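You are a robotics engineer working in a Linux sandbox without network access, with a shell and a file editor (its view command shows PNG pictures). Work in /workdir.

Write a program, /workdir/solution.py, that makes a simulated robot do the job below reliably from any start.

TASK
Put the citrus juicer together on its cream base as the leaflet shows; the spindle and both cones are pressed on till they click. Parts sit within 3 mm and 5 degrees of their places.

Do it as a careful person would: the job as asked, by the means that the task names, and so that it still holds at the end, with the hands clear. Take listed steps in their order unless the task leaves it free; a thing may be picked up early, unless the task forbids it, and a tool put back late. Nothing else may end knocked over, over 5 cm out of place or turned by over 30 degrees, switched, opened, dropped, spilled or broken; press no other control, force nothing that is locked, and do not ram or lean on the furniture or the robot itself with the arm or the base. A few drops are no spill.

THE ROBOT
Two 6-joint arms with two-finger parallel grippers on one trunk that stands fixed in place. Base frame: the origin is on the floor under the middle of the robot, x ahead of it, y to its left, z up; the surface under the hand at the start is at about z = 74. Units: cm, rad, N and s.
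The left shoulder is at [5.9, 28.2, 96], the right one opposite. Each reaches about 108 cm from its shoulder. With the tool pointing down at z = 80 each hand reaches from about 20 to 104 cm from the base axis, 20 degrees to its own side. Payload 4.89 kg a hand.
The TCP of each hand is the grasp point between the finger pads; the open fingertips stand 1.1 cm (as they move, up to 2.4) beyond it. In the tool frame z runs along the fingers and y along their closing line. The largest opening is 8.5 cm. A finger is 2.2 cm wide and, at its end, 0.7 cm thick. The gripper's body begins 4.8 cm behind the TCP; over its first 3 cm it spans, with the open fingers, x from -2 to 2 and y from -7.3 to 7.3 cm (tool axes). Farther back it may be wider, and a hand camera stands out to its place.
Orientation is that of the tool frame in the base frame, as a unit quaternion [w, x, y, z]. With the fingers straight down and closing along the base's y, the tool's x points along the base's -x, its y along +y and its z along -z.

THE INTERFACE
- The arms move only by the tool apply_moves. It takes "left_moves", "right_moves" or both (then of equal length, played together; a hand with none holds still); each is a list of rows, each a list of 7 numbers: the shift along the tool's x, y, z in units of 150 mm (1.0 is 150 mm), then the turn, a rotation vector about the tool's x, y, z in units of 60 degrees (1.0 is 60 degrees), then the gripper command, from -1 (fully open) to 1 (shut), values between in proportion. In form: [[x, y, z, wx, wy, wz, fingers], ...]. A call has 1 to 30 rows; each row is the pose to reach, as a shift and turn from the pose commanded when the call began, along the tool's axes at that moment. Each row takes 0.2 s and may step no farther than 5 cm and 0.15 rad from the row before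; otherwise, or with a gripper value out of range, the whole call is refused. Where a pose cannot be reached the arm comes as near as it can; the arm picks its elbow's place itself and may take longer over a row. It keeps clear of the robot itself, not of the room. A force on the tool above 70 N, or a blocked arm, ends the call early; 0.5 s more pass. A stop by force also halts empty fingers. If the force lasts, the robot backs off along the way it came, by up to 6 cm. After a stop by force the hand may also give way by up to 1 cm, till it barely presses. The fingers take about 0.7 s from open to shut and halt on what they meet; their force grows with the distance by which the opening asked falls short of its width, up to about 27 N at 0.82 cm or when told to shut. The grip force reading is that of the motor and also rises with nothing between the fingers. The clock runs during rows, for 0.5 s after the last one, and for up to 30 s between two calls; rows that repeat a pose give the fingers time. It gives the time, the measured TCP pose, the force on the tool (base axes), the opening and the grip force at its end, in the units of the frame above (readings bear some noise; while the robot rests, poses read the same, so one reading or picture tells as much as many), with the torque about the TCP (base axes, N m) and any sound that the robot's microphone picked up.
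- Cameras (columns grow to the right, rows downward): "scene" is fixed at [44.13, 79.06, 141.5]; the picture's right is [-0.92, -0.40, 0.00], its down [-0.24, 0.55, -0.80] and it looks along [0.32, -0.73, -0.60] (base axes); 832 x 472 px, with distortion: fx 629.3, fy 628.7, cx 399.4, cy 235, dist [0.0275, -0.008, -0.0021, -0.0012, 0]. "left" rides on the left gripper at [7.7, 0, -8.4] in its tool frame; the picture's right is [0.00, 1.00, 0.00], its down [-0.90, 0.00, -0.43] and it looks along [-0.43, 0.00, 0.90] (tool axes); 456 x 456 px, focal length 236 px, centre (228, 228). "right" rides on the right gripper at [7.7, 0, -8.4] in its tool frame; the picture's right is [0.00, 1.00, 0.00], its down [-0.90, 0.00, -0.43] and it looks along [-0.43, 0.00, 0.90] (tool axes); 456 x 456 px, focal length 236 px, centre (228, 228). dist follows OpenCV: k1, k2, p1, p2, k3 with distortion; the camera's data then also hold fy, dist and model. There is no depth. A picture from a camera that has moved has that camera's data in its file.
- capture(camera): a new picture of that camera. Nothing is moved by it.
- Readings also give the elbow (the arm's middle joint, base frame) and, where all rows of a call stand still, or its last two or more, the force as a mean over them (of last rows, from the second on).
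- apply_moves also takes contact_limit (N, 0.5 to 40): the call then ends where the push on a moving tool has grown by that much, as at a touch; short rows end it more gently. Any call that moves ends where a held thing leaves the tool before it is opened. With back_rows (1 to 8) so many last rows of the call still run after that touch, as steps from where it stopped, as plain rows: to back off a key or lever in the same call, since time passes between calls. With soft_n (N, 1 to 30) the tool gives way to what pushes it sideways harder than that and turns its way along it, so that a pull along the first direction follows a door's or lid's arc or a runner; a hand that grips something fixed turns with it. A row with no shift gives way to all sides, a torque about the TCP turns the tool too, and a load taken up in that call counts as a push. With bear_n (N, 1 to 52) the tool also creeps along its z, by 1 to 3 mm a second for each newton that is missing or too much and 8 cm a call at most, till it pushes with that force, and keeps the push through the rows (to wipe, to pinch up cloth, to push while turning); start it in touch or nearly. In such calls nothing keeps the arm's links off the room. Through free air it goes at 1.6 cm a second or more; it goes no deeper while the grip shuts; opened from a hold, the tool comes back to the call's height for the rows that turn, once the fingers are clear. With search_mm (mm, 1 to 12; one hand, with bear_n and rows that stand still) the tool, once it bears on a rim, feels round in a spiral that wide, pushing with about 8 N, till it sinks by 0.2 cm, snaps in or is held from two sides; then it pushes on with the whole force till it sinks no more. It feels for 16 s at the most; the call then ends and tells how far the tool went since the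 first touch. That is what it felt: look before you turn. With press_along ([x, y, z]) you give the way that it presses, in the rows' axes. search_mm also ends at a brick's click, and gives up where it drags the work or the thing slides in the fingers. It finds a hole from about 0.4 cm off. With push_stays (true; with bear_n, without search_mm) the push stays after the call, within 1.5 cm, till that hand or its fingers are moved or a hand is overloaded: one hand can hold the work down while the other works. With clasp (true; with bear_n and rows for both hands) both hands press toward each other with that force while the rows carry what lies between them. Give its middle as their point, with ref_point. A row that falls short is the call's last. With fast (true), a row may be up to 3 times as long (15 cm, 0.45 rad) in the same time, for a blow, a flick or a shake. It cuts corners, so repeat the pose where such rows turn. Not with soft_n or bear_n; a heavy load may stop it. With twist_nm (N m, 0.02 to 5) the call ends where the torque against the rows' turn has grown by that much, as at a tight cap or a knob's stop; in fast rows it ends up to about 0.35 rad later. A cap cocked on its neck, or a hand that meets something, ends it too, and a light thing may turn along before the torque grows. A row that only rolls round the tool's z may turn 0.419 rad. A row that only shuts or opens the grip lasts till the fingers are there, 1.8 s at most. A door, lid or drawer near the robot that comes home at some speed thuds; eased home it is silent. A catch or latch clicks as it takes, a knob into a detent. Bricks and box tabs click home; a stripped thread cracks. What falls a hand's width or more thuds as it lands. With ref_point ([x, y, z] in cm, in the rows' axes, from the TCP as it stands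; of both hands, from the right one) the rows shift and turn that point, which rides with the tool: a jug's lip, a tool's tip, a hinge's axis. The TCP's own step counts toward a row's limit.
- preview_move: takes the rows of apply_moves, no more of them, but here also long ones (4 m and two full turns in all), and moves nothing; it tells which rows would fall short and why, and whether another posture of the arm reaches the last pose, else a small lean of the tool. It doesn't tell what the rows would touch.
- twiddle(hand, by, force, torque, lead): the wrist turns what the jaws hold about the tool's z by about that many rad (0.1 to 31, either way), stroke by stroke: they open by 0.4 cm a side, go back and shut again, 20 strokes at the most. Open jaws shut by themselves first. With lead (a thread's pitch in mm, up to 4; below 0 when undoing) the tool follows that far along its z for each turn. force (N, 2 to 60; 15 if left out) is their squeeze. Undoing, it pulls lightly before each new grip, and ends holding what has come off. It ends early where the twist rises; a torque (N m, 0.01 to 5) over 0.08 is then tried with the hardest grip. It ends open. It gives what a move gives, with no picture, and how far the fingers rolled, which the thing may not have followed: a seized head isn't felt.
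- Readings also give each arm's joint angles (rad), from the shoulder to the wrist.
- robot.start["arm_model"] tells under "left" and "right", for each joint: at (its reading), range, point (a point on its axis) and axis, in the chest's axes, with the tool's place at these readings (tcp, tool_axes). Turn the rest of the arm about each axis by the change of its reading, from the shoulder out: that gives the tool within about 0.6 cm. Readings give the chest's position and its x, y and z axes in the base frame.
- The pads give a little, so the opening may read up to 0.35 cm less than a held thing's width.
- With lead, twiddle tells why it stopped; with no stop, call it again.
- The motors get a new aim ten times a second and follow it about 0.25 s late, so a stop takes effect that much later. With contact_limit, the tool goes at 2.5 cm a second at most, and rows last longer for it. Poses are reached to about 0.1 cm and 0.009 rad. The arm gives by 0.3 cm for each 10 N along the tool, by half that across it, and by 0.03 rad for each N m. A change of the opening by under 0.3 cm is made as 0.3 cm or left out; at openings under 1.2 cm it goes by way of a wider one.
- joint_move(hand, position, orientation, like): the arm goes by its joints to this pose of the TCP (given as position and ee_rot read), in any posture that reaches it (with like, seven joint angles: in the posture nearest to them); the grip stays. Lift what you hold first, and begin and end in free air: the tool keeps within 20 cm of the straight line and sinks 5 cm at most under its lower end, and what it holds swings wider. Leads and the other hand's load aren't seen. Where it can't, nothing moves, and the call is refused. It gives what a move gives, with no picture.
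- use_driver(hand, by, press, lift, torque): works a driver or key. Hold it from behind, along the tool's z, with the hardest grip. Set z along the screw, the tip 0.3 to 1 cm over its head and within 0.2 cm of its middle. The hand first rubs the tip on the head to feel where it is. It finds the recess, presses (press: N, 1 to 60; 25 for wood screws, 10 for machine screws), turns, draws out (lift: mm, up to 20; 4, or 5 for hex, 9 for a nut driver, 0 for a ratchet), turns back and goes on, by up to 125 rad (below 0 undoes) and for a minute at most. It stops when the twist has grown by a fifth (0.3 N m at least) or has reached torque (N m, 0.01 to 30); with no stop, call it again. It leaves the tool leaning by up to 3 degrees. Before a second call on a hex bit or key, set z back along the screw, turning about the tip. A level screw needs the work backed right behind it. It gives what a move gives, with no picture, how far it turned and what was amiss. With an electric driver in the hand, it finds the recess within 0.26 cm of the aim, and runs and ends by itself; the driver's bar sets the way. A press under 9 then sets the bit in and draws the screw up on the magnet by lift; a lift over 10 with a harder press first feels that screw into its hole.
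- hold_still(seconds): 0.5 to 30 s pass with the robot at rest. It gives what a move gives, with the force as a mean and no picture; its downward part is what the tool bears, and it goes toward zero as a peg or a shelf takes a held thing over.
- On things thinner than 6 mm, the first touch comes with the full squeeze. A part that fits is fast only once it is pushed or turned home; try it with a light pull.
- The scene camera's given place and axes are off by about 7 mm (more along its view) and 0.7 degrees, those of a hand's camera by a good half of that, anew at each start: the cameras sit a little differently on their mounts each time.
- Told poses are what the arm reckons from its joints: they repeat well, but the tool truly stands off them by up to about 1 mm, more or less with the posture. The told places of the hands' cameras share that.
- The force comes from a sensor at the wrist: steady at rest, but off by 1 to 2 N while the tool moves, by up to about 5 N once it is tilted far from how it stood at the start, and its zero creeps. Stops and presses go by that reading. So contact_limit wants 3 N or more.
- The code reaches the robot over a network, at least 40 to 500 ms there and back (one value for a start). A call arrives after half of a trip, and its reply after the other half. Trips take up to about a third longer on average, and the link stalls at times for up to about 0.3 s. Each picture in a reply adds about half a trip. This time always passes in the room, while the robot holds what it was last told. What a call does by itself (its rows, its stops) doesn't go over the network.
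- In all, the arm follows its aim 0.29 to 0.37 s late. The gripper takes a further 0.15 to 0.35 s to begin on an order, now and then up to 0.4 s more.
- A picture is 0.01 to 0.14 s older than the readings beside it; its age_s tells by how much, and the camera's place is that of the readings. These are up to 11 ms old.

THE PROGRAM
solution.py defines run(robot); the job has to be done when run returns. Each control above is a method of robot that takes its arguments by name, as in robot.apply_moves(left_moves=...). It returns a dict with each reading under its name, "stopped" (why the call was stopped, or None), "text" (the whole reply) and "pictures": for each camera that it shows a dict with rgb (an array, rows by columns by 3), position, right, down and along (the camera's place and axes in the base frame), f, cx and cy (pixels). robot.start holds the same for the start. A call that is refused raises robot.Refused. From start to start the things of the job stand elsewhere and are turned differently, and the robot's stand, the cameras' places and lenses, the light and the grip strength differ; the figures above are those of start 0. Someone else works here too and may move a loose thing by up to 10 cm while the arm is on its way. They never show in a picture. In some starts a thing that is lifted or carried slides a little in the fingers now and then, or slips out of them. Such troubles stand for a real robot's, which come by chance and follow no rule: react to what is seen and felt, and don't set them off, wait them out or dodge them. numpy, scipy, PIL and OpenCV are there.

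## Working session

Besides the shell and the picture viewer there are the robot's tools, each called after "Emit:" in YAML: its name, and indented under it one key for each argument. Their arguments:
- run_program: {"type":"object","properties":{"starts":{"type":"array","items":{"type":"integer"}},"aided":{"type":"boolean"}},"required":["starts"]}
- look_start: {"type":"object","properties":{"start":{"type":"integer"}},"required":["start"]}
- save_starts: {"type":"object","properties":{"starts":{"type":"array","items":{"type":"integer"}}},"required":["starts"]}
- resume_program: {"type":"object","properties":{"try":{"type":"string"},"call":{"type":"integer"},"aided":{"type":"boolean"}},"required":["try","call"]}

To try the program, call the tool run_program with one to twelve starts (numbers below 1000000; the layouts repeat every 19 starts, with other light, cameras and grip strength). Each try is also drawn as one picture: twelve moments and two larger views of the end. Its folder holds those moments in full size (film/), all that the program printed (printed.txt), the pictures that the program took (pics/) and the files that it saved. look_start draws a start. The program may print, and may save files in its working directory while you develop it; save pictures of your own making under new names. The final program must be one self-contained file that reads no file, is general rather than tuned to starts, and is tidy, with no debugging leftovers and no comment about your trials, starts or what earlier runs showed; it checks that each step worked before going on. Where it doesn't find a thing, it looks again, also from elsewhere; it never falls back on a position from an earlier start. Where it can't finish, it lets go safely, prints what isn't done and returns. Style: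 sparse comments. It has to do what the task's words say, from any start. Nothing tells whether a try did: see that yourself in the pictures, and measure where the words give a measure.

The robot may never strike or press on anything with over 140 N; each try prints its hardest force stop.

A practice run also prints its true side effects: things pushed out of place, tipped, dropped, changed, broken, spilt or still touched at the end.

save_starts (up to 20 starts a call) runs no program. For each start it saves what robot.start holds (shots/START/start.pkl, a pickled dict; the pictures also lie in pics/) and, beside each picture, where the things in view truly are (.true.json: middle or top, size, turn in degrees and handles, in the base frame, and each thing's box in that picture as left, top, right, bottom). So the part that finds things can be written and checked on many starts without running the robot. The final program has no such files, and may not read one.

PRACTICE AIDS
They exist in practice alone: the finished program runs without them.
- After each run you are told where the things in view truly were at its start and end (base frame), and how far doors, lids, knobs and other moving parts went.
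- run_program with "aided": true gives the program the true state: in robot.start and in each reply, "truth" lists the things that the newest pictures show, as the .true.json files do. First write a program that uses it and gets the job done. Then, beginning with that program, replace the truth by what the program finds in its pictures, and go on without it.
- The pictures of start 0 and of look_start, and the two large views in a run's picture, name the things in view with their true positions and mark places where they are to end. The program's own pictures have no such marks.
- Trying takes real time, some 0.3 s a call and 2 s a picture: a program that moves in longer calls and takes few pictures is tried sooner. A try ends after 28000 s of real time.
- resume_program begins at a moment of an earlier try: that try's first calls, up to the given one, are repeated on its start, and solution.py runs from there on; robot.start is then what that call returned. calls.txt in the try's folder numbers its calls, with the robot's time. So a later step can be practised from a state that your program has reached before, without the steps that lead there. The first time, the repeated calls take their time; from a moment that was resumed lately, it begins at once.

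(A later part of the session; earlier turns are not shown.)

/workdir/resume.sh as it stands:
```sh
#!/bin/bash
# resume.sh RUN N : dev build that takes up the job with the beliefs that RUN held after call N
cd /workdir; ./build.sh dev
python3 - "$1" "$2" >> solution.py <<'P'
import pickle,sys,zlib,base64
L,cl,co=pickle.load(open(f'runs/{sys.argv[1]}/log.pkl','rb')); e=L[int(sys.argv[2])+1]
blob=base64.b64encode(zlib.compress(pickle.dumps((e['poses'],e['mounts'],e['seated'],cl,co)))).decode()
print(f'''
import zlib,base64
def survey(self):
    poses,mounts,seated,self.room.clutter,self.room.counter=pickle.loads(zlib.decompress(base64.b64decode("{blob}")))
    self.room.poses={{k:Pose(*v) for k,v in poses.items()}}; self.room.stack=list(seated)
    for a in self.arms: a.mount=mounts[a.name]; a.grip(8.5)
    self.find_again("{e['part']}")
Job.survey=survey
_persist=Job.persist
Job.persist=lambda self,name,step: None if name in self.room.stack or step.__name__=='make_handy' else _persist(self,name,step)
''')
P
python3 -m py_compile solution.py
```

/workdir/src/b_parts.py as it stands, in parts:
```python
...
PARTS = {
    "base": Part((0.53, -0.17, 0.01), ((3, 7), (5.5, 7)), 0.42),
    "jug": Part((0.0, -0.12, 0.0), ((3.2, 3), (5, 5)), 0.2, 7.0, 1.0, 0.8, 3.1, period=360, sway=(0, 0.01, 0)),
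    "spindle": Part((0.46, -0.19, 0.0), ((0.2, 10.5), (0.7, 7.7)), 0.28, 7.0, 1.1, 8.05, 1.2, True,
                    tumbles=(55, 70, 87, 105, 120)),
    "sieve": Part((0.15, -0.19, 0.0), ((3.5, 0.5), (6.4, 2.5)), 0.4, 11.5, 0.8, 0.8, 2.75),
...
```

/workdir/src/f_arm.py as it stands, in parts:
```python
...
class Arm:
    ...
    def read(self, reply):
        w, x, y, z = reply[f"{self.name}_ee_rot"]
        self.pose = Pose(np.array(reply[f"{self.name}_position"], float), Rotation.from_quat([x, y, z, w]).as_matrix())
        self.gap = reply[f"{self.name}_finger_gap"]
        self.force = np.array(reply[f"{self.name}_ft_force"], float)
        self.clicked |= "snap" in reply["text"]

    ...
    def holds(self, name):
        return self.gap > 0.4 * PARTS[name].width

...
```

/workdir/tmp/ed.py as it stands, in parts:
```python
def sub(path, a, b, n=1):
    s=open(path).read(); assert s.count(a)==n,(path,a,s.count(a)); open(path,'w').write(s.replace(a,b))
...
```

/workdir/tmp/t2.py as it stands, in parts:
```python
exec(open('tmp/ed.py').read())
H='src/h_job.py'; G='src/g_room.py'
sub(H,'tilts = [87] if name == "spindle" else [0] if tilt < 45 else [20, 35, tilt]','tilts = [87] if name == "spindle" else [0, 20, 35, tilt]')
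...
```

```bash
cd /workdir && cat src/h_*.py src/z_*.py
```

```text
VEERS = (0, 35, -35)
FEELERS = np.vstack([np.zeros(3), 0.11 * circle(np.arange(0, 360, 60)), 0.24 * circle(np.arange(15, 360, 30))])


@dataclass
class Load:
    name: str
    arm: Arm
    held: Pose  # the part in the tool's frame
    origin: Pose  # where it was taken from


class Job:
    def __init__(self, robot):
        self.arms = [Arm(robot, "left"), Arm(robot, "right")]
        self.room = Room()
        self.load = None
        self.clicked = set()
        self.veers = cycle(VEERS)

    # Moving about

    def nearest_arms(self, place):
        return sorted(self.arms, key=lambda arm: np.linalg.norm(arm.shoulder - place))

    def travel(self, arm, goal):
        for other in self.arms:
            if other is not arm and np.linalg.norm(other.pose.p - other.rest.p) > 2:
                self.follow(other, other.rest)
        self.follow(arm, goal)

    def follow(self, arm, goal):
        balls, without, step = hand_balls(arm.gap), (), 4.0
        if self.load and self.load.arm is arm:
            name = self.load.name
            points = SHAPES[name].cloud()
            if name == "jug":
                points = np.vstack([points] + [place @ SHAPES["handle"].cloud() for place in HANDLE_PLACES])
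            balls = np.vstack([balls, np.pad(self.load.held @ points, ((0, 0), (0, 1)))])
            without, step = (name,), 2.5
        for pose in self.room.route(arm, goal, balls, without):
            if len(arm.between(arm.pose, pose, 0.3)) > 1:
                arm.go(pose, step)

    # Finding things

    def survey(self):
        self.arms[1].go(self.arms[1].rest)
        views = []
        for arm in self.arms:
            views += self.calibrate(arm)
            arm.go(arm.pose + (104 - arm.pose.p[2]) * UP + 8 * unit(level(arm.shoulder - arm.pose.p)))
            arm.go(arm.rest)
        for name in sorted(ORDER, key=lambda name: -PARTS[name].contrast):
            self.enter(views, name, spot(views, name, self.room.around(name)))
        self.room.map_counter(views)
        for name in ORDER:
            if name not in self.room.poses and not any(self.find(name, self.room.seat(name).p, veer) for veer in VEERS):
                raise Unfinished(f"the {name} is not to be found")

    def calibrate(self, arm):
        """Looks over the counter, then at the base from all sides to learn how the camera sits."""
        for veer in (0, 0, *VEERS):
            views = []
            for pose in arm.viewpoints(veer):
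                arm.go(pose)
                views.append(arm.look())
            base = spot(views, "base", [])
            if base is None:
                continue
            close = [max(views, key=lambda view: support(view, SHAPES["base"], base)[1])]
            for roll, lean, height in ((0, 0, 27), (-100, 0, 17), (0, 20, 17), (60, 0, 15), (135, 0, 24)):
                yaw = heading(base.p - arm.shoulder) + roll * arm.side
                arm.go(arm.leaning(Pose(base.p + height * UP, pointing(yaw)), lean))
                close.append(arm.look())
            result = calibrate(close, base)
            if result:
                arm.mount, self.room.poses["base"] = result
                for view in views:
                    view.mount = arm.mount
                return views
        raise Unfinished("the base is not to be found")

    def enter(self, views, name, pose):
        """Notes where a part was seen, if it was."""
        if pose is None:
            return False
        if name == "spindle" and pose.tilt < 20 and 0.4 < pose.p[2] - TABLE < 3:
            self.room.poses["block"] = pose @ IN_BLOCK.inverse
        self.room.poses[name] = with_handle(views, pose) if name == "jug" else pose
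        return True

    def look_from(self, arm, pose):
        self.travel(arm, pose)
        if arm.command > -1:
            arm.grip(8.5)
        return arm.look()

    def find(self, name, near, veer=0):
        """Searches the counter for a part, beginning near this place."""
        room = self.room
        for arm in self.nearest_arms(near):
            for pose in sorted(arm.viewpoints(veer), key=lambda pose: np.linalg.norm(pose.p + [4, 0, 0] - near)):
                with suppress(Mishap):
                    views = [self.look_from(arm, pose)]
                    rough = spot(views, name, room.around(name)) or spot_askew(views, name, room.solids())
                    if self.enter(views, name, rough) and self.examine(name, veer):
                        return True
                room.poses.pop(name, None)
        return False

    def examine(self, name, veer):
        """Makes sure of how a part rests, with two looks from close by."""
        room = self.room
        place = middle(name, room.poses[name]).p
        arm = self.nearest_arms(place)[0]
        views = [self.look_from(arm, room.vantage(arm, place, 10 + SHAPES[name].radius, veer + side))
                 for side in (-40, 40)]
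        del room.poses[name]
        standing, askew = spot(views, name, room.around(name)), spot_askew(views, name, room.solids())
        if standing and askew and askew.tilt > 3:
            level_fit, askew_fit = (evidence(views, SHAPES[name], pose, room.solids()) for pose in (standing, askew))
            standing = standing if askew_fit < 1.2 * level_fit else None
        return self.enter(views, name, standing or askew)

    def find_stack(self, top, veer):
        """Finds the stack again if it has been moved, and returns two views of it from close above."""
        room = self.room
        arm = self.nearest_arms(room.poses["base"].p)[0]
        view = self.look_from(arm, room.vantage(arm, room.poses["base"].p, 36, veer))
        with suppress(Mishap):  # a part that lies on the stack hides it, or makes it seem a little shifted
            self.sight_stack(view, 11, least=1.5)
        return [self.look_from(arm, room.vantage(arm, room.poses["base"].p, max(top, 17) + 11, veer + side))
                for side in (-35, 35)]

    def find_again(self, name):
        """Looks for a part on the stack and on the counter, first where it was last known to be."""
        room = self.room
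        last = room.poses.pop(name, room.poses["base"])
        for veer in islice(self.veers, 3):
            views = self.find_stack(PARTS[name].seat + SHAPES[name].height, veer)
            if not room.on_stack(last) and self.find(name, last.p, veer):
                return
            if self.enter(views, name, spot_on_top(views, name, room.seat(name), room.solids())):
                return
            if room.on_stack(last) and self.find(name, last.p, veer):
                return
        raise Unfinished(f"the {name} is not to be found")

    def sight(self, arm, name):
        """Measures a loose part from close by."""
        view, guess, cover = arm.look(), self.room.poses[name], self.room.solids((name,))
        spin = 0.1 * (name == "paddle")
        if guess.tilt > 3 or self.room.on_stack(guess):
            guess = search(view, SHAPES[name], guess, middle(name, guess), [0.8, 0.8, 0, 0, 0, 0.1], cover)
            frame = Pose(middle(name, guess).p, guess.R)
            pose = track(view, name, guess, np.zeros(6), [0.3, 0.3, 0.3, 0.05, 0.05, spin], cover, frame)
        else:
            tilt = 0.02 * (name == "spindle")
            pose = track(view, name, guess, [1, 1, 0, 0, 0, spin], [0.7, 0.7, 0.05, tilt, tilt, spin], cover)
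        if pose is None:
            raise Mishap("it is not where it was")
        self.room.poses[name] = pose

    def sight_stack(self, view, spread, contrast=0.18, least=0.0):
        """Finds the stack by all its parts, then its axis by those that have no play."""
        room = self.room
        pose, strength, share = room.fit_stack(view, room.stack, spread)
        if strength < contrast and (share > 0.3 or not self.load):
            raise Mishap("the base is not where it was")
        if np.linalg.norm(pose.p - room.poses["base"].p) > least:
            room.move_stack(pose)
            firm = [name for name in room.stack if name == "base" or PARTS[name].clicks]
            room.move_stack(room.fit_stack(view, firm, min(spread, 0.4))[0])

    def inspect(self, arm, name):
        """Measures how a part sits once the hand has let go of it."""
        room = self.room
        guess, spin = room.poses[name], 0.1 * (name == "paddle")
        pose = track(arm.look(), name, guess, [0.2, 0.2, 0.5, 0, 0, spin], [0.1, 0.1, 0.4, 0.03, 0.03, spin],
                     room.solids((name,)))
        if pose is None:
            raise Mishap("it is not in its place")
        room.poses[name] = pose

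    def seated(self, name):
        """Whether a part is in its place; a little more play is let pass each time it has been taken."""
        pose, tries = self.room.poses[name], sum(part == name for part, _ in self.room.tried)
        off = pose.p - self.room.seat(name).p
        return np.hypot(*off[:2]) < min(0.18 + 0.03 * tries, 0.3) and abs(off[2]) < 0.35 and pose.tilt < 4

    # Handling

    def pick(self, name, plan):
        arm, part, poses = plan.arm, PARTS[name], self.room.poses
        arm.grip(part.width + OPENING)
        clear = withdrawal(name, poses[name], poses[name] @ plan.grasp)
        self.travel(arm, poses[name] @ plan.grasp + clear + 3 * UP)
        self.sight(arm, name)
        arm.go(poses[name] @ plan.grasp + clear)
        self.sight(arm, name)
        arm.go(poses[name] @ plan.grasp + clear)
        arm.go(poses[name] @ plan.grasp, 0.5, contact_limit=5)
        self.sight(arm, name)
        if np.linalg.norm((poses[name] @ plan.grasp).p - arm.pose.p) > 0.15:
            arm.go(poses[name] @ plan.grasp, 0.3, contact_limit=5)
        arm.grip(0)
        if not arm.holds(name) or abs(arm.gap - part.width) > (1.4 if poses[name].tilt > 45 else 0.4):
            raise Mishap("the grip missed")
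        held = arm.pose.inverse @ poses[name]
        self.load = Load(name, arm, held - [0, (held @ plan.grasp).p[1], 0], poses[name])
        arm.go(arm.pose + self.room.headroom(poses[name]) * UP, 1.0, contact_limit=8)

    def bring(self, target):
        """Carries the load over the target and measures how it has slid or swung in the hand."""
        load, room = self.load, self.room
        self.travel(load.arm, target @ load.held.inverse + (room.headroom(target) + 0.5) * UP)
        view, tool, sway = load.arm.look(), load.arm.pose, np.array(PARTS[load.name].sway)
        pads = upright(*tool @ ((fingertip(load.arm.gap) - 0.8) * UP), heading(tool.R[:, 1]) - 90)
        pose = track(view, load.name, tool @ load.held - 0.9 * UP, [0, 0, 1.6, *4 * sway], [0.07, 0.05, 1, *sway],
                     frame=pads) or tool @ load.held
        load.held, room.poses[load.name] = tool.inverse @ pose, pose
        return view

    def lower(self, target):
        """Feels the load down, trying round about where it catches, and tells whether it reached the target."""
        arm, part, goal = self.load.arm, PARTS[self.load.name], target @ self.load.held.inverse
        limit = 4 if SHAPES[self.load.name].radius > 5 else 6
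        idle, lowest, misses = arm.force, np.inf, 0
        while misses < len(FEELERS):
            aim = goal + FEELERS[misses]
            arm.go(aim + (arm.pose.p[2] - goal.p[2]) * UP)
            if not arm.move(aim - 3 * UP, 0.25, contact_limit=limit) or not arm.holds(self.load.name):
                raise Mishap("it came to rest on nothing")
            if arm.pose.p[2] - goal.p[2] < part.leeway:
                return True
            give = np.clip(0.025 * level(arm.force - idle), -0.1, 0.1)
            if arm.pose.p[2] < lowest - 0.4:
                goal += level(arm.pose.p - goal.p) + give
                lowest, misses = arm.pose.p[2], 0
            else:
                goal += give
                misses += 1
                arm.go(arm.pose + 0.6 * UP)
        return False

    @staticmethod
    def press(arm, force):
        """Pushes down little by little till something clicks, eases off, and returns the force that it came to."""
        start, idle = arm.pose, arm.force
        while not arm.clicked and (arm.force - idle)[2] < force and start.p[2] - arm.pose.p[2] < 1:
            if arm.move(arm.pose - 0.15 * UP):
                break
        push = max((arm.force - idle)[2], 0)
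        arm.move(arm.pose + 0.03 * push * UP)
        return push

    def release(self, target):
        load, self.load = self.load, None
        self.room.poses[load.name] = target
        load.arm.grip(load.arm.gap + 1.5)
        load.arm.go(load.arm.pose + withdrawal(load.name, target, load.arm.pose) + UP, 1.5)

    def set_down(self, target):
        """Lowers the load till something bears it, and lets go."""
        arm = self.load.arm
        if not self.lower(target):
            arm.move(arm.pose - 2 * UP, 0.25, contact_limit=4)
        self.release(target)

    def put_on(self, name):
        """Takes the part from where it is to its seat."""
        room, part = self.room, PARTS[name]
        plan = plan_move(room, self.arms, name, room.seat(name))
        if plan is None or room.on_stack(room.poses[name]) and not room.on_axis(room.poses[name]):
            return self.put_aside(name) or self.shove(name) or self.make_room(name)
        arm, yaw = plan.arm, heading(plan.target.R[:, 0])
        room.tried.append((name, room.poses[name] @ plan.grasp))
        if not room.on_stack(room.poses[name]) and (plan.target @ plan.grasp).tilt > 140:
            self.travel(arm, plan.target @ plan.grasp + max(room.headroom(plan.target) + 2 - part.tips, 3) * UP)
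            self.sight_stack(arm.look(), 1.5)
        self.pick(name, plan)
        view = self.bring(room.seat(name, yaw))
        self.sight_stack(view, 0.3 if SHAPES[name].radius < 5 else 0.03, 0.04 if name == "jug" else 0.18)
        arm.clicked = False
        if not self.lower(room.seat(name, yaw)):
            raise Mishap("it does not go in")
        if part.clicks:
            self.press(arm, 24)
            if arm.clicked:
                self.clicked.add(name)
        self.release(room.seat(name, yaw))
        self.inspect(arm, name)

    def put_aside(self, name):
        """Moves a part that is hard to take to an open place, and leaves it upright or else handy to take."""
        room = self.room
        place, tilt = room.free_place(name), room.poses[name].tilt
        toward = heading(self.nearest_arms(place)[0].shoulder - place)
        tilts = [87] if name == "spindle" else [0, 20, 35, tilt]
        plans = (plan_move(room, self.arms, name, resting(name, place, tilt, toward)) for tilt in tilts)
        plan = next(filter(None, plans), None)
        if plan is None:
            return False
        room.tried.append((name, room.poses[name] @ plan.grasp))
        self.pick(name, plan)
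        self.bring(plan.target)
        self.set_down(plan.target)
        if plan.target.tilt > 5:
            self.find_again(name)
        return True

    def shove(self, name):
        """Pushes a part that cannot be taken toward open space with the closed fingertips."""
        plan = plan_shove(self.room, self.arms, name)
        if plan is None:
            return False
        arm, start, stroke = plan
        self.room.tried.append((name, start))
        arm.grip(0.1)
        self.travel(arm, start + 8 * UP)
        arm.go(start, 0.5, contact_limit=5)
        arm.move(start + stroke, 0.5, contact_limit=6)
        arm.go(arm.pose - 0.1 * stroke + 4 * UP, 1.5)
        self.find_again(name)
        return True

    def make_room(self, name):
        neighbour = self.room.neighbour(name)
        if neighbour is None:
            raise Mishap("it cannot be taken from where it is")
        self.persist(neighbour, self.put_aside)

    def push_home(self, name):
        """Presses on the top of a seated part with the closed fingertips."""
        seat = self.room.seat(name)
        arm, top = self.nearest_arms(seat.p)[0], seat.p + SHAPES[name].height * UP
        axes = arm.leaning(Pose(top + 7 * UP, pointing(heading(top - arm.shoulder)))).R
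        touch = Pose(top - fingertip(0) * axes[:, 2], axes)
        self.travel(arm, touch + 3.5 * UP)
        self.sight_stack(arm.look(), 0.5)
        arm.grip(0.1)
        touch += self.room.seat(name).p - seat.p
        arm.go(touch + 1.5 * UP)
        arm.clicked = False
        arm.move(touch - 0.6 * UP, 0.2, contact_limit=4)
        # What bears this much without a click is home already.
        if self.press(arm, 40) >= 40 or arm.clicked:
            self.clicked.add(name)
        arm.go(touch + 3.5 * UP)
        arm.grip(6)
        self.inspect(arm, name)

    def free_hands(self):
        """Puts back what is still held, and opens the fingers."""
        load = self.load
        if load:
            load.arm.grip(0)
            self.room.poses[load.name] = load.arm.pose @ load.held
            if load.arm.holds(load.name):
                self.follow(load.arm, load.origin @ load.held.inverse + (self.room.headroom(load.origin) + 1.5) * UP)
                self.set_down(load.origin)
        self.load = None
        for arm in self.arms:
            if arm.command > 0.9:
                arm.grip(arm.gap + 1.5)
                arm.move(arm.pose + 4 * UP, 1.5)

    # The job

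    def persist(self, name, step):
        """Repeats a step on a part till it reports the end, sorting things out after each mishap."""
        upset = False
        for _ in range(14):
            try:
                if upset:
                    self.free_hands()
                    self.find_again(name)
                upset = False
                if step(name):
                    return
            except Mishap as mishap:
                print(f"{name}: {mishap}")
                upset = True
        raise Unfinished(f"the {name} would not go on")

    def make_handy(self, name):
        """Brings a part forward if the growing stack would bar the way to it."""
        plan = plan_move(self.room.before(name), self.arms, name, self.room.seat(name))
        if plan and plan.cost < 30:
            return True
        return not self.put_aside(name)

    def install(self, name):
        room = self.room
        if name in self.clicked or (self.seated(name) and not PARTS[name].clicks):
            pose = room.seat(name) if name in self.clicked else room.poses[name]
            room.poses[name] = upright(*pose.p[:2], room.seat(name).p[2], heading(pose.R[:, 0]))
            room.stack.append(name)
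        elif self.seated(name):
            self.push_home(name)
        else:
            self.put_on(name)
        return name in room.stack

    def finish(self):
        with suppress(Mishap):
            self.free_hands()
        for arm in self.arms:
            with suppress(Mishap):
                self.follow(arm, arm.rest)


def run(robot):
    job = Job(robot)
    try:
        job.survey()
        for name in ("small cone", "large cone"):
            job.persist(name, job.make_handy)
        for name in ORDER:
            job.persist(name, job.install)
    except (Unfinished, Mishap, robot.Refused) as trouble:
        print(f"Stopped: {trouble}. Not put on: {', '.join(name for name in ORDER if name not in job.room.stack)}.")
    job.finish()


# ---- dev only
import pickle, sys, traceback
NAME={'juicer base':'base','juice jug':'jug','fine sieve':'sieve','pulp basket':'basket','pulp paddle':'paddle','dome lid':'lid','drive spindle':'spindle','small cone':'small cone','large cone':'large cone','spindle block':'block'}
class Spy:
    def __init__(s,r): s.r=r; s.start=r.start; s.T={}; s.log=[]; s.n=0; s.job=None; s.note(r.start,'start',{})
    def note(s,o,n,k):
        for t in o.get('truth',None) or []:
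            if t['name'] in NAME: s.T[NAME[t['name']]]=t
        f=sys._getframe(); st=[]; part=None
        while f:
            st.append(f.f_code.co_name)
            if f.f_code.co_name =='persist': part=f.f_locals.get('name')
            f=f.f_back
        e={k_:v for k_,v in o.items() if k_ not in('truth','arm_model') and (k_!='pictures' or n=='capture')}
        e.update(call=n,n=s.n,args={a:b for a,b in k.items() if not a.endswith('moves')},T=dict(s.T),stack=[x for x in st[2:st.index('run') if 'run' in st else 2]],part=part)
        if s.job: e['poses']={a:(b.p.copy(),b.R.copy()) for a,b in s.job.room.poses.items()}; e['mounts']={a.name:a.mount for a in s.job.arms}; e['seated']=list(s.job.room.stack); l=s.job.load; e['load']=l and (l.name,l.held.p,l.held.R,l.arm.name,l.origin.p,l.origin.R)
        s.log.append(e); s.n+=1
    @property
    def Refused(s): return s.r.Refused
    def __getattr__(s,n):
        def f(**k):
            o=getattr(s.r,n)(**k); s.note(o,n,k); return o
        return f
_run=run; _init=Job.__init__
def run(robot):
    spy=Spy(robot)
    def init(self,r): _init(self,r); spy.job=self
    Job.__init__=init
    try: _run(spy)
    except Exception: traceback.print_exc(file=sys.stdout,limit=-4)
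    finally: pickle.dump((spy.log,spy.job.room.clutter,spy.job.room.counter),open('log.pkl','wb'))
```

```bash
cd /workdir && cat src/c_*.py src/d_*.py src/e_*.py
```

```text
class View:
    """One picture of a hand camera, with its edge and colour features."""

    def __init__(self, picture, tool, gap, mount):
        self.told = Pose(np.array(picture["position"], float),
                         np.column_stack([picture["right"], picture["down"], picture["along"]]))
        self.focal = picture["f"]
        self.centre = np.array([picture["cx"], picture["cy"]]) - 0.5
        self.tool, self.gap, self.mount = tool, gap, mount
        rgb = picture["rgb"].astype(np.float32)
        self.size = rgb.shape[:2]
        red, green, blue = cv2.split(cv2.GaussianBlur(rgb, (0, 0), 0.6))
        total = red + green + blue + 30
        self.colour = cv2.merge([np.log(total), (red - blue) / total, (2 * green - red - blue) / total])
        light = total / cv2.GaussianBlur(total, (0, 0), 12)
        self.features = cv2.merge([light, 3 * self.colour[..., 1], 2 * self.colour[..., 2]])
        dx, dy = (cv2.Sobel(self.features, cv2.CV_32F, *order, scale=1 / 8) for order in ((1, 0), (0, 1)))
        self.tensor = cv2.merge([(dx * dx).sum(2), (dx * dy).sum(2), (dy * dy).sum(2)])
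        self.free = self.outside_fingers()
        self.colour -= self.wood_colour()

    def camera(self, mount=None):
        mount = self.mount if mount is None else mount
        return self.told @ Pose(mount[:3], turn(mount[3:]))

    def project(self, points, mount=None):
        local = self.camera(mount).inverse @ points
        return local[..., :2] / np.maximum(local[..., 2:], 0.5) * self.focal + self.centre

    def outside_fingers(self):
        mask = np.ones(self.size, np.uint8)
        for hull in finger_hulls(self.gap):
            cv2.fillConvexPoly(mask, cv2.convexHull(self.project(self.tool @ hull).astype(np.int32)), 0)
        margin = 7 if self.mount.any() else 25
        mask = cv2.erode(mask, np.ones((margin, margin), np.uint8))
        return np.pad(mask[3:-3, 3:-3], 3).astype(np.float32)

    def wood_colour(self):
        colours = self.colour[self.free > 0][::7]
        colours = colours[(colours[:, 1] > 0.14) & (colours[:, 1] < 0.32) & (np.abs(colours[:, 2]) < 0.05)]
        return np.median(colours, 0) if len(colours) else 0

    def likeness(self, colour, tolerance=(0.3, 0.05, 0.05)):
        difference = (self.colour - np.float32(colour)) / np.float32(tolerance)
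        return np.exp(-0.5 * (difference ** 2).sum(2)) * self.free

    @staticmethod
    def sample(image, pixels):
        flat = pixels.reshape(-1, pixels.shape[-2], 2).astype(np.float32)
        values = cv2.remap(image, flat, None, cv2.INTER_LINEAR)
        return values.reshape(pixels.shape[:-1] + image.shape[2:])

    def sees(self, pixels):
        return self.sample(self.free, pixels) > 0.9

    def edge_strength(self, pixels, normals):
        """From 0 to 1: how clearly an edge with this normal runs through each pixel."""
        xx, xy, yy = np.moveaxis(self.sample(self.tensor, pixels), -1, 0)
        nx, ny = normals[..., 0], normals[..., 1]
        across = np.maximum(xx * nx * nx + 2 * xy * nx * ny + yy * ny * ny, 0)
        strength = np.maximum(np.sqrt(across) - 1.5 * np.sqrt(np.maximum(xx + yy - across, 0)), 0)
        return strength / (strength + 0.04)

    def nearest_edges(self, pixels, normals, reach):
        """The signed distance along each normal to the likeliest edge, and its weight."""
        steps = np.arange(-reach - 1.5, reach + 1.6, 0.5)
        line = pixels[:, None] + steps[:, None] * normals[:, None]
        side = normals[:, None, ::-1] * [1, -1]
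        profile = sum(self.sample(self.features, line + k * side) for k in (-1, 0, 1)) / 3
        slope = np.linalg.norm(profile[:, 2:] - profile[:, :-2], axis=2)
        before, here, after = slope[:, :-2], slope[:, 1:-1], slope[:, 2:]
        steps = steps[2:-2]
        peaks = np.sqrt(here) * (here >= before) * (here > after) * np.exp(-(steps / reach) ** 2)
        pick = np.arange(len(pixels)), peaks.argmax(1)
        a, b, c = before[pick], here[pick], after[pick]
        distance = steps[pick[1]] + 0.25 * np.clip((c - a) / np.maximum(2 * b - a - c, 1e-6), -1, 1)
        return distance, (peaks[pick] > 0) * b ** 2 / (b ** 2 + 0.05 ** 2)


def outline(view, shape, pose, cover=()):
    """The shape's visible edge points, with their pixels and normals in the view."""
    eye = view.camera().p
    points, tangents = shape.edges(pose.inverse @ eye)
    seen = ~hidden(pose @ points, eye, cover)
    points, tangents = points[seen], tangents[seen]
    pixels = view.project(pose @ points)
    normals = unit(view.project(pose @ (points + 0.02 * tangents)) - pixels)[:, ::-1] * [1, -1]
    return points, pixels, normals


def matches(view, shape, pose, reach, cover=()):
    """Model points, the image edges found for them, the edges' normals and their weights."""
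    points, pixels, normals = outline(view, shape, pose, cover)
    if not len(points):
        return points, pixels, normals, np.zeros(0)
    distance, weight = view.nearest_edges(pixels, normals, reach)
    return points, pixels + distance[:, None] * normals, normals, weight * view.sees(pixels)


def shifted(pose, frame, change):
    return frame @ Pose(change[:3], turn(change[3:])) @ frame.inverse @ pose


def search(view, shape, pose, frame, span, cover=()):
    """The pose with the clearest edges, within `span` (cm and rad along the frame's axes) of the given one."""
    points, _, normals = outline(view, shape, pose, cover)
    if len(points) < 10:
        return pose
    every = 1 + len(points) // 160
    local, normals = frame.inverse @ pose @ points[::every], normals[::every]
    step = 1.4 * np.linalg.norm(view.camera().p - frame.p) / view.focal
    steps = np.repeat([step, step / np.linalg.norm(local, axis=1).max()], 3)
    while np.prod(2 * np.ceil(span / steps) + 1) > 14000:
        steps *= 1.1
    axes = [np.linspace(-s, s, int(2 * n + 1)) for s, n in zip(span, np.ceil(span / steps))]
    changes = np.stack(np.meshgrid(*axes), -1).reshape(-1, 6)
    pixels = view.project(frame @ (local @ turn(changes[:, 3:]).transpose(0, 2, 1) + changes[:, None, :3]))
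    seen = view.sees(pixels)
    scores = (view.edge_strength(pixels, normals) * seen).sum(1) / (seen.sum(1) + 0.1 * len(local))
    scores -= 0.03 * ((changes / np.maximum(span, 1e-9)) ** 2).max(1)
    return shifted(pose, frame, changes[scores.argmax()])


def refine(views, shape, pose, frame, spread, cover=(), guess=None):
    """Fits the pose to the edges; `spread` is how far it may be expected to stray from the guess."""
    free = np.flatnonzero(spread)
    ways = np.diag(spread)[free]
    guess = pose if guess is None else guess
    offset = frame.inverse @ pose @ guess.inverse @ frame
    change = np.r_[offset.p, Rotation.from_matrix(offset.R).as_rotvec()]

    def misfit(step):
        total = change + step @ ways
        trial, terms = shifted(guess, frame, total), [total[free] / ways.sum(1)]
        for view, (points, found, normals, weight) in zip(views, edges):
            errors = ((view.project(trial @ points) - found) * normals).sum(1)
            terms.append(errors / (1 + (errors / 0.4) ** 2) ** 0.3 * weight * 8 / np.sqrt(weight.sum() + 10))
        return np.concatenate(terms)

    for reach in (2.5, 2.0, 1.5, 1.5):
        edges = [matches(view, shape, pose, reach, cover) for view in views]
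        change += least_squares(misfit, np.zeros(len(free)), ftol=1e-4).x @ ways
        pose = shifted(guess, frame, change)
    return pose


def support(view, shape, pose, cover=()):
    """How strongly and evenly edges run along the visible outline, and the share of it that is in view."""
    _, pixels, normals = outline(view, shape, pose, cover)
    seen = view.sees(pixels) if len(pixels) else np.zeros(1, bool)
    if seen.sum() < 10:
        return 0.0, 0.0
    return np.sqrt(view.edge_strength(pixels, normals)[seen]).mean() ** 2, seen.mean()


def evidence(views, shape, pose, cover=()):
    """How much of the outline runs along edges, less how much does not."""
    total = 0.0
    for view in views:
        _, pixels, normals = outline(view, shape, pose, cover)
        if len(pixels):
            total += ((np.sqrt(view.edge_strength(pixels, normals)) - 0.45) * view.sees(pixels)).sum()
    return total


GRID = np.stack(np.meshgrid(np.arange(38, 118, 0.5), np.arange(-70, 70, 0.5), [TABLE], indexing="ij"), -1)[:, :, 0]
AZIMUTHS = range(0, 360, 30)
ANY_SHADE = (0.8, 0.06, 0.05)  # colour tolerance for a part whose lit side is not known


def resting(name, place, tilt, azimuth):
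    """The pose of a part that lies on the counter with its middle over this place."""
    pose = tipped(np.zeros(3), tilt, azimuth)
    lowest = (pose @ SHAPES[name].cloud())[:, 2].min()
    return pose + level(place - pose @ (SHAPES[name].height / 2 * UP)) + (TABLE - lowest) * UP


def patches(view, like, inside, around, count=5):
    """Scores and places on the counter where a colour covers the inside points and not those around."""
    fill, spill = (sum(view.sample(like, view.project(GRID + point)) for point in points) / len(points)
                   for points in (inside, around))
    score = fill - 0.7 * spill
    peaks = np.argwhere((score == cv2.dilate(score, np.ones((7, 7), np.uint8))) & (score > 0.15))
    return sorted(((score[i, j], GRID[i, j]) for i, j in peaks), key=lambda patch: -patch[0])[:count]


def probes(name):
    return np.vstack([r * circle(np.arange(0, 360, 45)) + z * UP for r, z in PARTS[name].probes])


def round_patches(view, name, like, lift=0):
    r, z = PARTS[name].probes[-1]
    around = (1.3 * r + 2.2) * circle(np.arange(0, 360, 45)) + z * UP
    return [place for _, place in patches(view, like, probes(name) + lift * UP, around + lift * UP)]


def search_upright(view, shape, place, span, cover):
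    """The upright pose with the clearest edges near this place, with any blades turned to match."""
    spin = 0.13 * (shape is SHAPES["paddle"])
    poses = [upright(*place, yaw) for yaw in (range(0, 120, 15) if spin else [0])]
    poses = [search(view, shape, pose, pose, [*span, 0, 0, spin], cover) for pose in poses]
    pose = max(poses, key=lambda pose: support(view, shape, pose, cover)[0])
    return refine([view], shape, pose, pose, [*span, 0, 0, spin], cover)


def standing_guesses(view, name, others):
    shape, foot = SHAPES[name], upright(0, 0, 0)
    span = 1.0 + (shape.radius > 5)
    if name == "spindle":
        shape, foot = Group([(SHAPES["block"], foot), (shape, IN_BLOCK)]), IN_BLOCK
    for place in round_patches(view, name, view.likeness(PARTS[name].colour)):
        pose = search_upright(view, shape, place, [span, span, 0], others)
        yield pose @ foot, *support(view, shape, pose, others)


def bar_patches(view, like):
    """Places on the counter where a colour forms a bar, each with its heading."""
    found, best = [], []
    for azimuth in range(0, 180, 10):
        bar = np.linspace(-4.5, 4.5, 7)[:, None] * circle(azimuth) + UP
        around = np.vstack([bar + side * circle(azimuth + 90) for side in (-2, 2)])
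        found += [(score, place, azimuth) for score, place in patches(view, like, bar, around)]
    for _, place, azimuth in sorted(found, key=lambda bar: -bar[0]):
        if all(np.linalg.norm(place - other) > 3 for other, _ in best):
            best.append((place, azimuth))
    return best[:5]


def best_fits(view, name, poses, others, count):
    """The few of these poses that fit best once each is shifted and turned a little."""
    poses = [search(view, SHAPES[name], pose, middle(name, pose), [2, 2, 0, 0, 0, 0.26], others) for pose in poses]
    return sorted(poses, key=lambda pose: -evidence([view], SHAPES[name], pose, others))[:count]


def askew_guesses(view, name, others):
    """Poses of a part that has toppled, leans on something or has left its holder."""
    tilts, like = PARTS[name].tumbles, view.likeness(PARTS[name].colour, ANY_SHADE)
    if name == "spindle":
        starts = [(place, tilts, (azimuth, azimuth + 180)) for place, azimuth in bar_patches(view, like)]
        starts += [(place, [0], [0]) for place in round_patches(view, name, like)]
    else:
        starts = [(place, tilts, AZIMUTHS) for place in round_patches(view, name, like)]
    for place, tilts, azimuths in starts:
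        poses = [resting(name, place, tilt, azimuth) for tilt, azimuth in product(tilts, azimuths)]
        for pose in best_fits(view, name, poses, others, 4):
            yield refine_askew([view], name, pose, others)


def perched_guesses(view, name, seat, others):
    """Poses of a part that has come down on the stack beside its seat."""
    shape, like = SHAPES[name], view.likeness(PARTS[name].colour, ANY_SHADE)
    poses = []
    for lift in PARTS[name].seat + np.array([-2, 0.5, 3, 5]):
        if shape.radius > 5:
            starts = [(seat.p + tilt / 12 * circle(azimuth), tilt, azimuth)
                      for tilt, azimuth in product((8, 20, 32, 44), AZIMUTHS)]
        else:
            places = [p for p in round_patches(view, name, like, lift) if np.linalg.norm(level(p - seat.p)) < 8]
            starts = product(places[:2], PARTS[name].tumbles, AZIMUTHS)
        poses += [tipped(level(place) + (TABLE + lift + shape.height / 2) * UP, tilt, azimuth)
                  @ upright(0, 0, -shape.height / 2) for place, tilt, azimuth in starts]
    for pose in best_fits(view, name, poses, others, 6):
        pose = search(view, shape, pose, Pose(middle(name, pose).p, pose.R), [0.5, 0.5, 1, 0.12, 0.12, 0], others)
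        yield refine([view], shape, pose, middle(name, pose), [1, 1, 1, 0.2, 0.2, 0.2], others)


def middle(name, pose):
    return upright(*pose @ (SHAPES[name].height / 2 * UP), heading(pose.R[:, 2]))


def refine_askew(views, name, pose, cover):
    """One view tells little about height and tilt, so those are kept nearly as guessed."""
    slack = 1.0 if len(views) > 1 else 0.15
    return refine(views, SHAPES[name], pose, middle(name, pose), [1, 1, slack, slack / 4, slack / 4, 0.2], cover)


def colour_match(view, name, pose):
    pixels = view.project(pose @ probes(name))
    seen = view.sees(pixels)
    like = view.likeness(PARTS[name].colour, ANY_SHADE) if pose.tilt > 45 else view.likeness(PARTS[name].colour)
    return view.sample(like, pixels)[seen].mean() if seen.sum() > 3 else 0.0


def plausible(name, pose, others):
    """Whether a part can rest like this, above the counter and outside the other solids."""
    points = pose @ np.vstack([SHAPES[name].cloud(), SHAPES[name].height / 2 * UP])
    fits_in = pose.tilt > 0 and SHAPES[name].radius < 5
    return TABLE - 0.7 < points[:, 2].min() < TABLE + 4 and all(
        shape.distance(place.inverse @ points, fits_in).min() > -1 for shape, place in others)


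def spot(views, name, others):
    """The likeliest pose of a part that stands on the counter, or None."""
    best, found = 0, None
    for view in views:
        for pose, strength, share in standing_guesses(view, name, others):
            colour = colour_match(view, name, pose)
            score = strength * share * min(colour, 0.5)
            if strength > PARTS[name].contrast and share > 0.55 and colour > 0.2 and score > best:
                if plausible(name, pose, others):
                    best, found = score, pose
    return found


def shows(views, name, pose, others):
    """Whether each of the views bears this pose out."""
    strength, share = np.min([support(view, SHAPES[name], pose, others) for view in views], 0)
    colour = min(colour_match(view, name, pose) for view in views)
    return strength > PARTS[name].contrast and share > 0.55 and colour > 0.2 and plausible(name, pose, others)


def spot_askew(views, name, others):
    """The likeliest pose of a part that lies or leans somewhere in all of these views, or None."""
    poses = [refine_askew(views, name, pose, others) for view in views for pose in askew_guesses(view, name, others)]
    return max((pose for pose in poses if shows(views, name, pose, others)),
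               key=lambda pose: evidence(views, SHAPES[name], pose, others), default=None)


def track(view, name, guess, span, spread, cover=(), frame=None):
    """The part's pose near the guess, or None if the picture doesn't bear it out."""
    shape, frame = SHAPES[name], guess if frame is None else frame
    pose = refine([view], shape, search(view, shape, guess, frame, span, cover), frame, spread, cover, guess)
    return pose if support(view, shape, pose, cover)[0] > 0.6 * PARTS[name].contrast else None


def spot_on_top(views, name, seat, others):
    """The likeliest pose of a part that lies on the stack, seated or askew, or None."""
    shape, least = SHAPES[name], max(0.8 * PARTS[name].contrast, 0.24)
    poses = [search_upright(view, shape, seat.p, [0.3, 0.3, 0.5], others) for view in views]
    if name != "spindle":
        poses += [pose for view in views for pose in perched_guesses(view, name, seat, others)]
    poses = [refine_askew(views, name, pose, others) for pose in poses]
    poses = [pose for pose in poses if pose.p[2] > seat.p[2] - 2
             and min(colour_match(view, name, pose) for view in views) > 0.15
             and np.mean([support(view, shape, pose, others)[0] for view in views]) > least]
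    return max(poses, key=lambda pose: evidence(views, shape, pose, others), default=None)


def with_handle(views, jug):
    """The jug's pose, turned to where a pale bar stands out from it."""
    headings = np.arange(0, 360, 2.0)
    bar = HANDLE_BAR[:, :1] * circle(headings)[:, None] + HANDLE_BAR[:, 1:] * UP
    points = jug @ (bar + np.array([-1.3, 0, 1.3])[:, None, None, None] * circle(headings + 90)[:, None])
    score = 0
    for view in views:
        pixels = view.project(points)
        left, centre, right = np.where(view.sees(pixels), view.sample(view.colour, pixels)[..., 1], np.nan)
        paler = np.nan_to_num(np.clip(np.fmin(left, right) - centre, 0, 0.1))
        score += paler.mean(1) + paler.min(1)
    return jug @ upright(0, 0, 0, headings[np.argmax(score + np.roll(score, 1) + np.roll(score, -1))])


def calibrate(views, base):
    """The camera's mount error and the base's pose that together fit all these views, or None."""
    shape, guess = SHAPES["base"], base
    poses = []
    for view in views:
        pose = search(view, shape, base, base, [2, 2, 0.8, 0, 0, 0])
        poses.append(refine([view], shape, pose, pose, [1, 1, 1, 0.03, 0.03, 0]))

    def misfit(values):
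        errors = [((view.project(guess @ points + values[6:], values[:6]) - found) * normals).sum(1) * weight
                  for view, (points, found, normals, weight) in zip(views, edges)]
        return np.concatenate(errors + [values / [1, 1, 1, 0.03, 0.03, 0.03, 3, 3, 0.05]])

    values = np.zeros(9)
    for reach in (2.0, 2.5, 2.0, 1.5, 1.5):
        edges = [matches(view, shape, pose, reach) for view, pose in zip(views, poses)]
        values = least_squares(misfit, values, loss="cauchy", f_scale=0.5, x_scale="jac").x
        base = guess + values[6:]
        poses = [base] * len(views)
        for view in views:
            view.mount = values[:6]
    if all(support(view, shape, base)[0] > PARTS["base"].contrast for view in views):
        return values[:6], base
    return None
```

```bash
cd /workdir && cat tmp/ed.py tmp/tr2.py && ls runs | tail -5 && cat runs/030_start83/printed.txt | tail -20
```

```text
def sub(path, a, b, n=1):
    s=open(path).read(); assert s.count(a)==n,(path,a,s.count(a)); open(path,'w').write(s.replace(a,b))
def between(path,a,b,new):
    s=open(path).read(); i=s.index(a); j=s.index(b,i) if b else len(s); open(path,'w').write(s[:i]+new+s[j:])
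# tr2.py RUN from to : captures and grips only, with believed and true pose
exec(open('/workdir/tmp/dev.py').read())
L=load(sys.argv[1]); a,b=map(int,sys.argv[2:4]); last=None
for i in range(a,min(b,len(L)-1)):
    e=L[i]; k=e['part']
    if not k or not (e['call']=='capture' or e['stack'][1]=='grip' or e.get('stopped')): continue
    h=e['args'].get('camera') or max(('left','right'),key=lambda h:np.linalg.norm(tool(e,h).p-tool(L[i-1],h).p)+abs(e[h+'_finger_gap']-L[i-1][h+'_finger_gap']))
    st='/'.join(x for x in e['stack'][::-1] if x not in('persist','install','send','move','go','follow','<lambda>','look','look_from','<listcomp>','find_again'))
    if 'find_stack' in st or 'press' in st: continue
    T=tool(e,h); t=e['T'][k]; P=L[i+1]['poses'].get(k); P=P and Pose(*P)
    print(i,h[0],k[:5],st,T.p.round(1),f"{heading(-T.R[:,0]):.0f}/{180-T.tilt:.0f} g{e[h+'_finger_gap']:.1f} T",np.array(t['centre']),t['tilt'],*(['B',middle(k,P).p.round(1),round(P.tilt),round(heading(P.R[:,2]))] if P else []),'STOP' if e.get('stopped') else '')
029_start84
029_start85
029_start86
029_start87
030_start83
lid: the grip missed
lid: the grip missed
lid: the grip missed
lid: the grip missed
lid: the grip missed
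lid: the grip missed
lid: the grip missed
lid: the grip missed
lid: the grip missed
lid: the grip missed
lid: the grip missed
lid: the grip missed
lid: the grip missed
Stopped: the lid is not to be found. Not put on: lid.
```

```bash
cd /workdir && python3 - <<'P'
exec(open('tmp/ed.py').read())
sub('src/f_arm.py','self.gap > 0.4 * PARTS[name].width','self.gap > 0.3 * PARTS[name].width')
sub('src/h_job.py','if not arm.holds(name) or abs(arm.gap - part.width) > (1.4 if poses[name].tilt > 45 else 0.4):','if not arm.holds(name) or poses[name].tilt < 45 and abs(arm.gap - part.width) > 0.4:')
P
./resume.sh 029_start83 258
```

```text
1480 solution.py
```

Emit:
resume_program:
  try: "029_start83"
  call: 258
  aided: true

```text
start 83: the program ran to its end; ended at 1793 s after 233 calls; force stops 0; side effects: none; picture: runs/031_start83/film.png
truly, at the start (base frame, cm): juicer base middle [62.1, 0.2, 78.6], turned 87.0 degrees; juice jug middle [84.3, 34.5, 77.2], turned 92.0 degrees; fine sieve middle [67.2, 17.4, 75.2], turned -98.0 degrees; pulp basket middle [75.0, -17.1, 75.7], turned 11.0 degrees; pulp paddle middle [79.9, -35.0, 75.6], turned -150.0 degrees; dome lid middle [95.5, -32.5, 79.0], turned 92.0 degrees; drive spindle middle [58.6, 31.6, 80.0], turned -60.0 degrees; small cone middle [82.1, 8.2, 75.8], turned -139.0 degrees; large cone middle [88.1, -0.8, 76.8], turned -23.0 degrees; spindle block middle [58.6, 31.6, 75.7], turned -60.0 degrees
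truly, at the end (base frame, cm): juicer base middle [62.1, 0.2, 78.6], turned 87.0 degrees; juice jug middle [62.1, -2.0, 84.2], turned -90.0 degrees; fine sieve middle [62.2, 0.3, 86.7], turned -118.0 degrees; pulp basket middle [62.1, 0.2, 88.0], turned 31.0 degrees; pulp paddle middle [62.1, -0.8, 88.7], turned -89.0 degrees; dome lid middle [75.1, -20.0, 78.6], turned 6.0 degrees; spindle block middle [58.6, 31.6, 75.7], turned -60.0 degrees
Stopped: the lid is not to be found. Not put on: lid.
```

```bash
cd /workdir && cat runs/031_start83/printed.txt && timeout 200 python3 tmp/tr2.py 031_start83 0 240 | head -60
```

```text
Stopped: the lid is not to be found. Not put on: lid.
107 r lid put_on/put_aside/pick/grip [ 92.1  -6.1 104. ] 99/20 g4.3 T [91.9 -6.  78.6] 141 B [92.  -6.  78.3] 141 -2 
110 r lid put_on/put_aside/pick/sight [ 88.1 -12.5  91.9] -2/9 g4.3 T [91.9 -6.  78.6] 141 B [92.1 -5.9 78.2] 141 0 
112 r lid put_on/put_aside/pick/sight [ 88.6 -12.6  88.6] -0/9 g4.3 T [91.9 -6.  78.6] 141 B [92.2 -5.8 78.1] 141 3 
115 r lid put_on/put_aside/pick/sight [ 89.7 -12.7  82.5] 1/9 g4.3 T [91.9 -6.  78.6] 141 B [92.2 -5.9 78.2] 141 0 
117 r lid put_on/put_aside/pick/grip [ 89.2 -12.5  82.7] -2/10 g1.1 T [92.1 -6.  78.6] 141 B [92.2 -5.9 78.2] 141 0 
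123 r lid put_on/put_aside/bring [ 74.8 -13.   85.9] -149/10 g1.1 T [ 75.1 -19.6  81. ] 140 B [ 75.7 -20.   81. ] 141 -152 
125 r lid put_on/put_aside/set_down/lower [ 74.8 -13.   83.5] -149/10 g1.1 T [ 75.1 -19.6  78.6] 140 B [ 75.7 -20.   78.6] 141 -152 STOP
126 r lid put_on/put_aside/set_down/release/grip [ 74.8 -13.   83.5] -149/10 g2.5 T [ 75.1 -20.   78.6] 141 B [ 75.7 -20.   78.6] 141 -152 
142 r lid put_on/put_aside/find/grip [ 80.5 -23.  108. ] -35/15 g8.5 T [ 75.1 -20.   78.6] 141 
143 r lid put_on/put_aside/find [ 80.5 -23.  108. ] -35/15 g8.5 T [ 75.1 -20.   78.6] 141 
145 r lid put_on/put_aside/find [ 80.5  -3.  107.9] -15/15 g8.5 T [ 75.1 -20.   78.6] 141 
148 r lid put_on/put_aside/find [ 62.4 -29.  112. ] -35/8 g8.5 T [ 75.1 -20.   78.6] 141 
150 r lid put_on/put_aside/find [ 56.6   1.  111.8] -35/0 g8.5 T [ 75.1 -20.   78.6] 141 
155 l lid put_on/put_aside/find [ 80.6  17.1 107.8] -55/15 g8.5 T [ 75.1 -20.   78.6] 141 
158 l lid put_on/put_aside/find [ 56.4  13.  112. ] -35/0 g8.5 T [ 75.1 -20.   78.6] 141 
161 l lid put_on/put_aside/find [ 80.5  37.  108. ] -35/15 g8.5 T [ 75.1 -20.   78.6] 141 
164 l lid put_on/put_aside/find [ 62.5  43.  112. ] -35/8 g8.5 T [ 75.1 -20.   78.6] 141 
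177 r lid put_on/put_aside/find [ 84.1 -10.1 108. ] 20/15 g8.5 T [ 75.1 -20.   78.6] 141 
179 r lid put_on/put_aside/find [ 84.  -29.9 108. ] 0/16 g8.5 T [ 75.1 -20.   78.6] 141 
182 r lid put_on/put_aside/find [ 60.1  -5.8 112. ] -0/0 g8.5 T [ 75.1 -20.   78.6] 141 
184 r lid put_on/put_aside/find [ 66. -36. 112.] 0/8 g8.5 T [ 75.1 -20.   78.6] 141 
189 l lid put_on/put_aside/find [ 84.   10.  107.9] -20/15 g8.5 T [ 75.1 -20.   78.6] 141 
192 l lid put_on/put_aside/find [ 60.    6.  112.1] 0/0 g8.5 T [ 75.1 -20.   78.6] 141 
195 l lid put_on/put_aside/find [ 84.  30. 108.] 0/15 g8.5 T [ 75.1 -20.   78.6] 141 
198 l lid put_on/put_aside/find [ 65.9  36.  112. ] 0/8 g8.5 T [ 75.1 -20.   78.6] 141 
210 r lid put_on/put_aside/find [ 80.5 -17.  108. ] 55/15 g8.5 T [ 75.1 -20.   78.6] 141 
212 r lid put_on/put_aside/find [ 80.5 -37.  107.9] 35/15 g8.5 T [ 75.1 -20.   78.6] 141 
215 r lid put_on/put_aside/find [ 56.6 -13.  112. ] 35/0 g8.5 T [ 75.1 -20.   78.6] 141 
217 r lid put_on/put_aside/find [ 62.5 -43.  112. ] 35/8 g8.5 T [ 75.1 -20.   78.6] 141 
222 l lid put_on/put_aside/find [ 80.4   3.  108. ] 15/15 g8.5 T [ 75.1 -20.   78.6] 141 
225 l lid put_on/put_aside/find [ 56.5  -0.9 112.1] 35/0 g8.5 T [ 75.1 -20.   78.6] 141 
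228 l lid put_on/put_aside/find [ 80.4  22.9 108. ] 35/15 g8.5 T [ 75.1 -20.   78.6] 141 
231 l lid put_on/put_aside/find [ 62.4  29.  112. ] 35/8 g8.5 T [ 75.1 -20.   78.6] 141 
```

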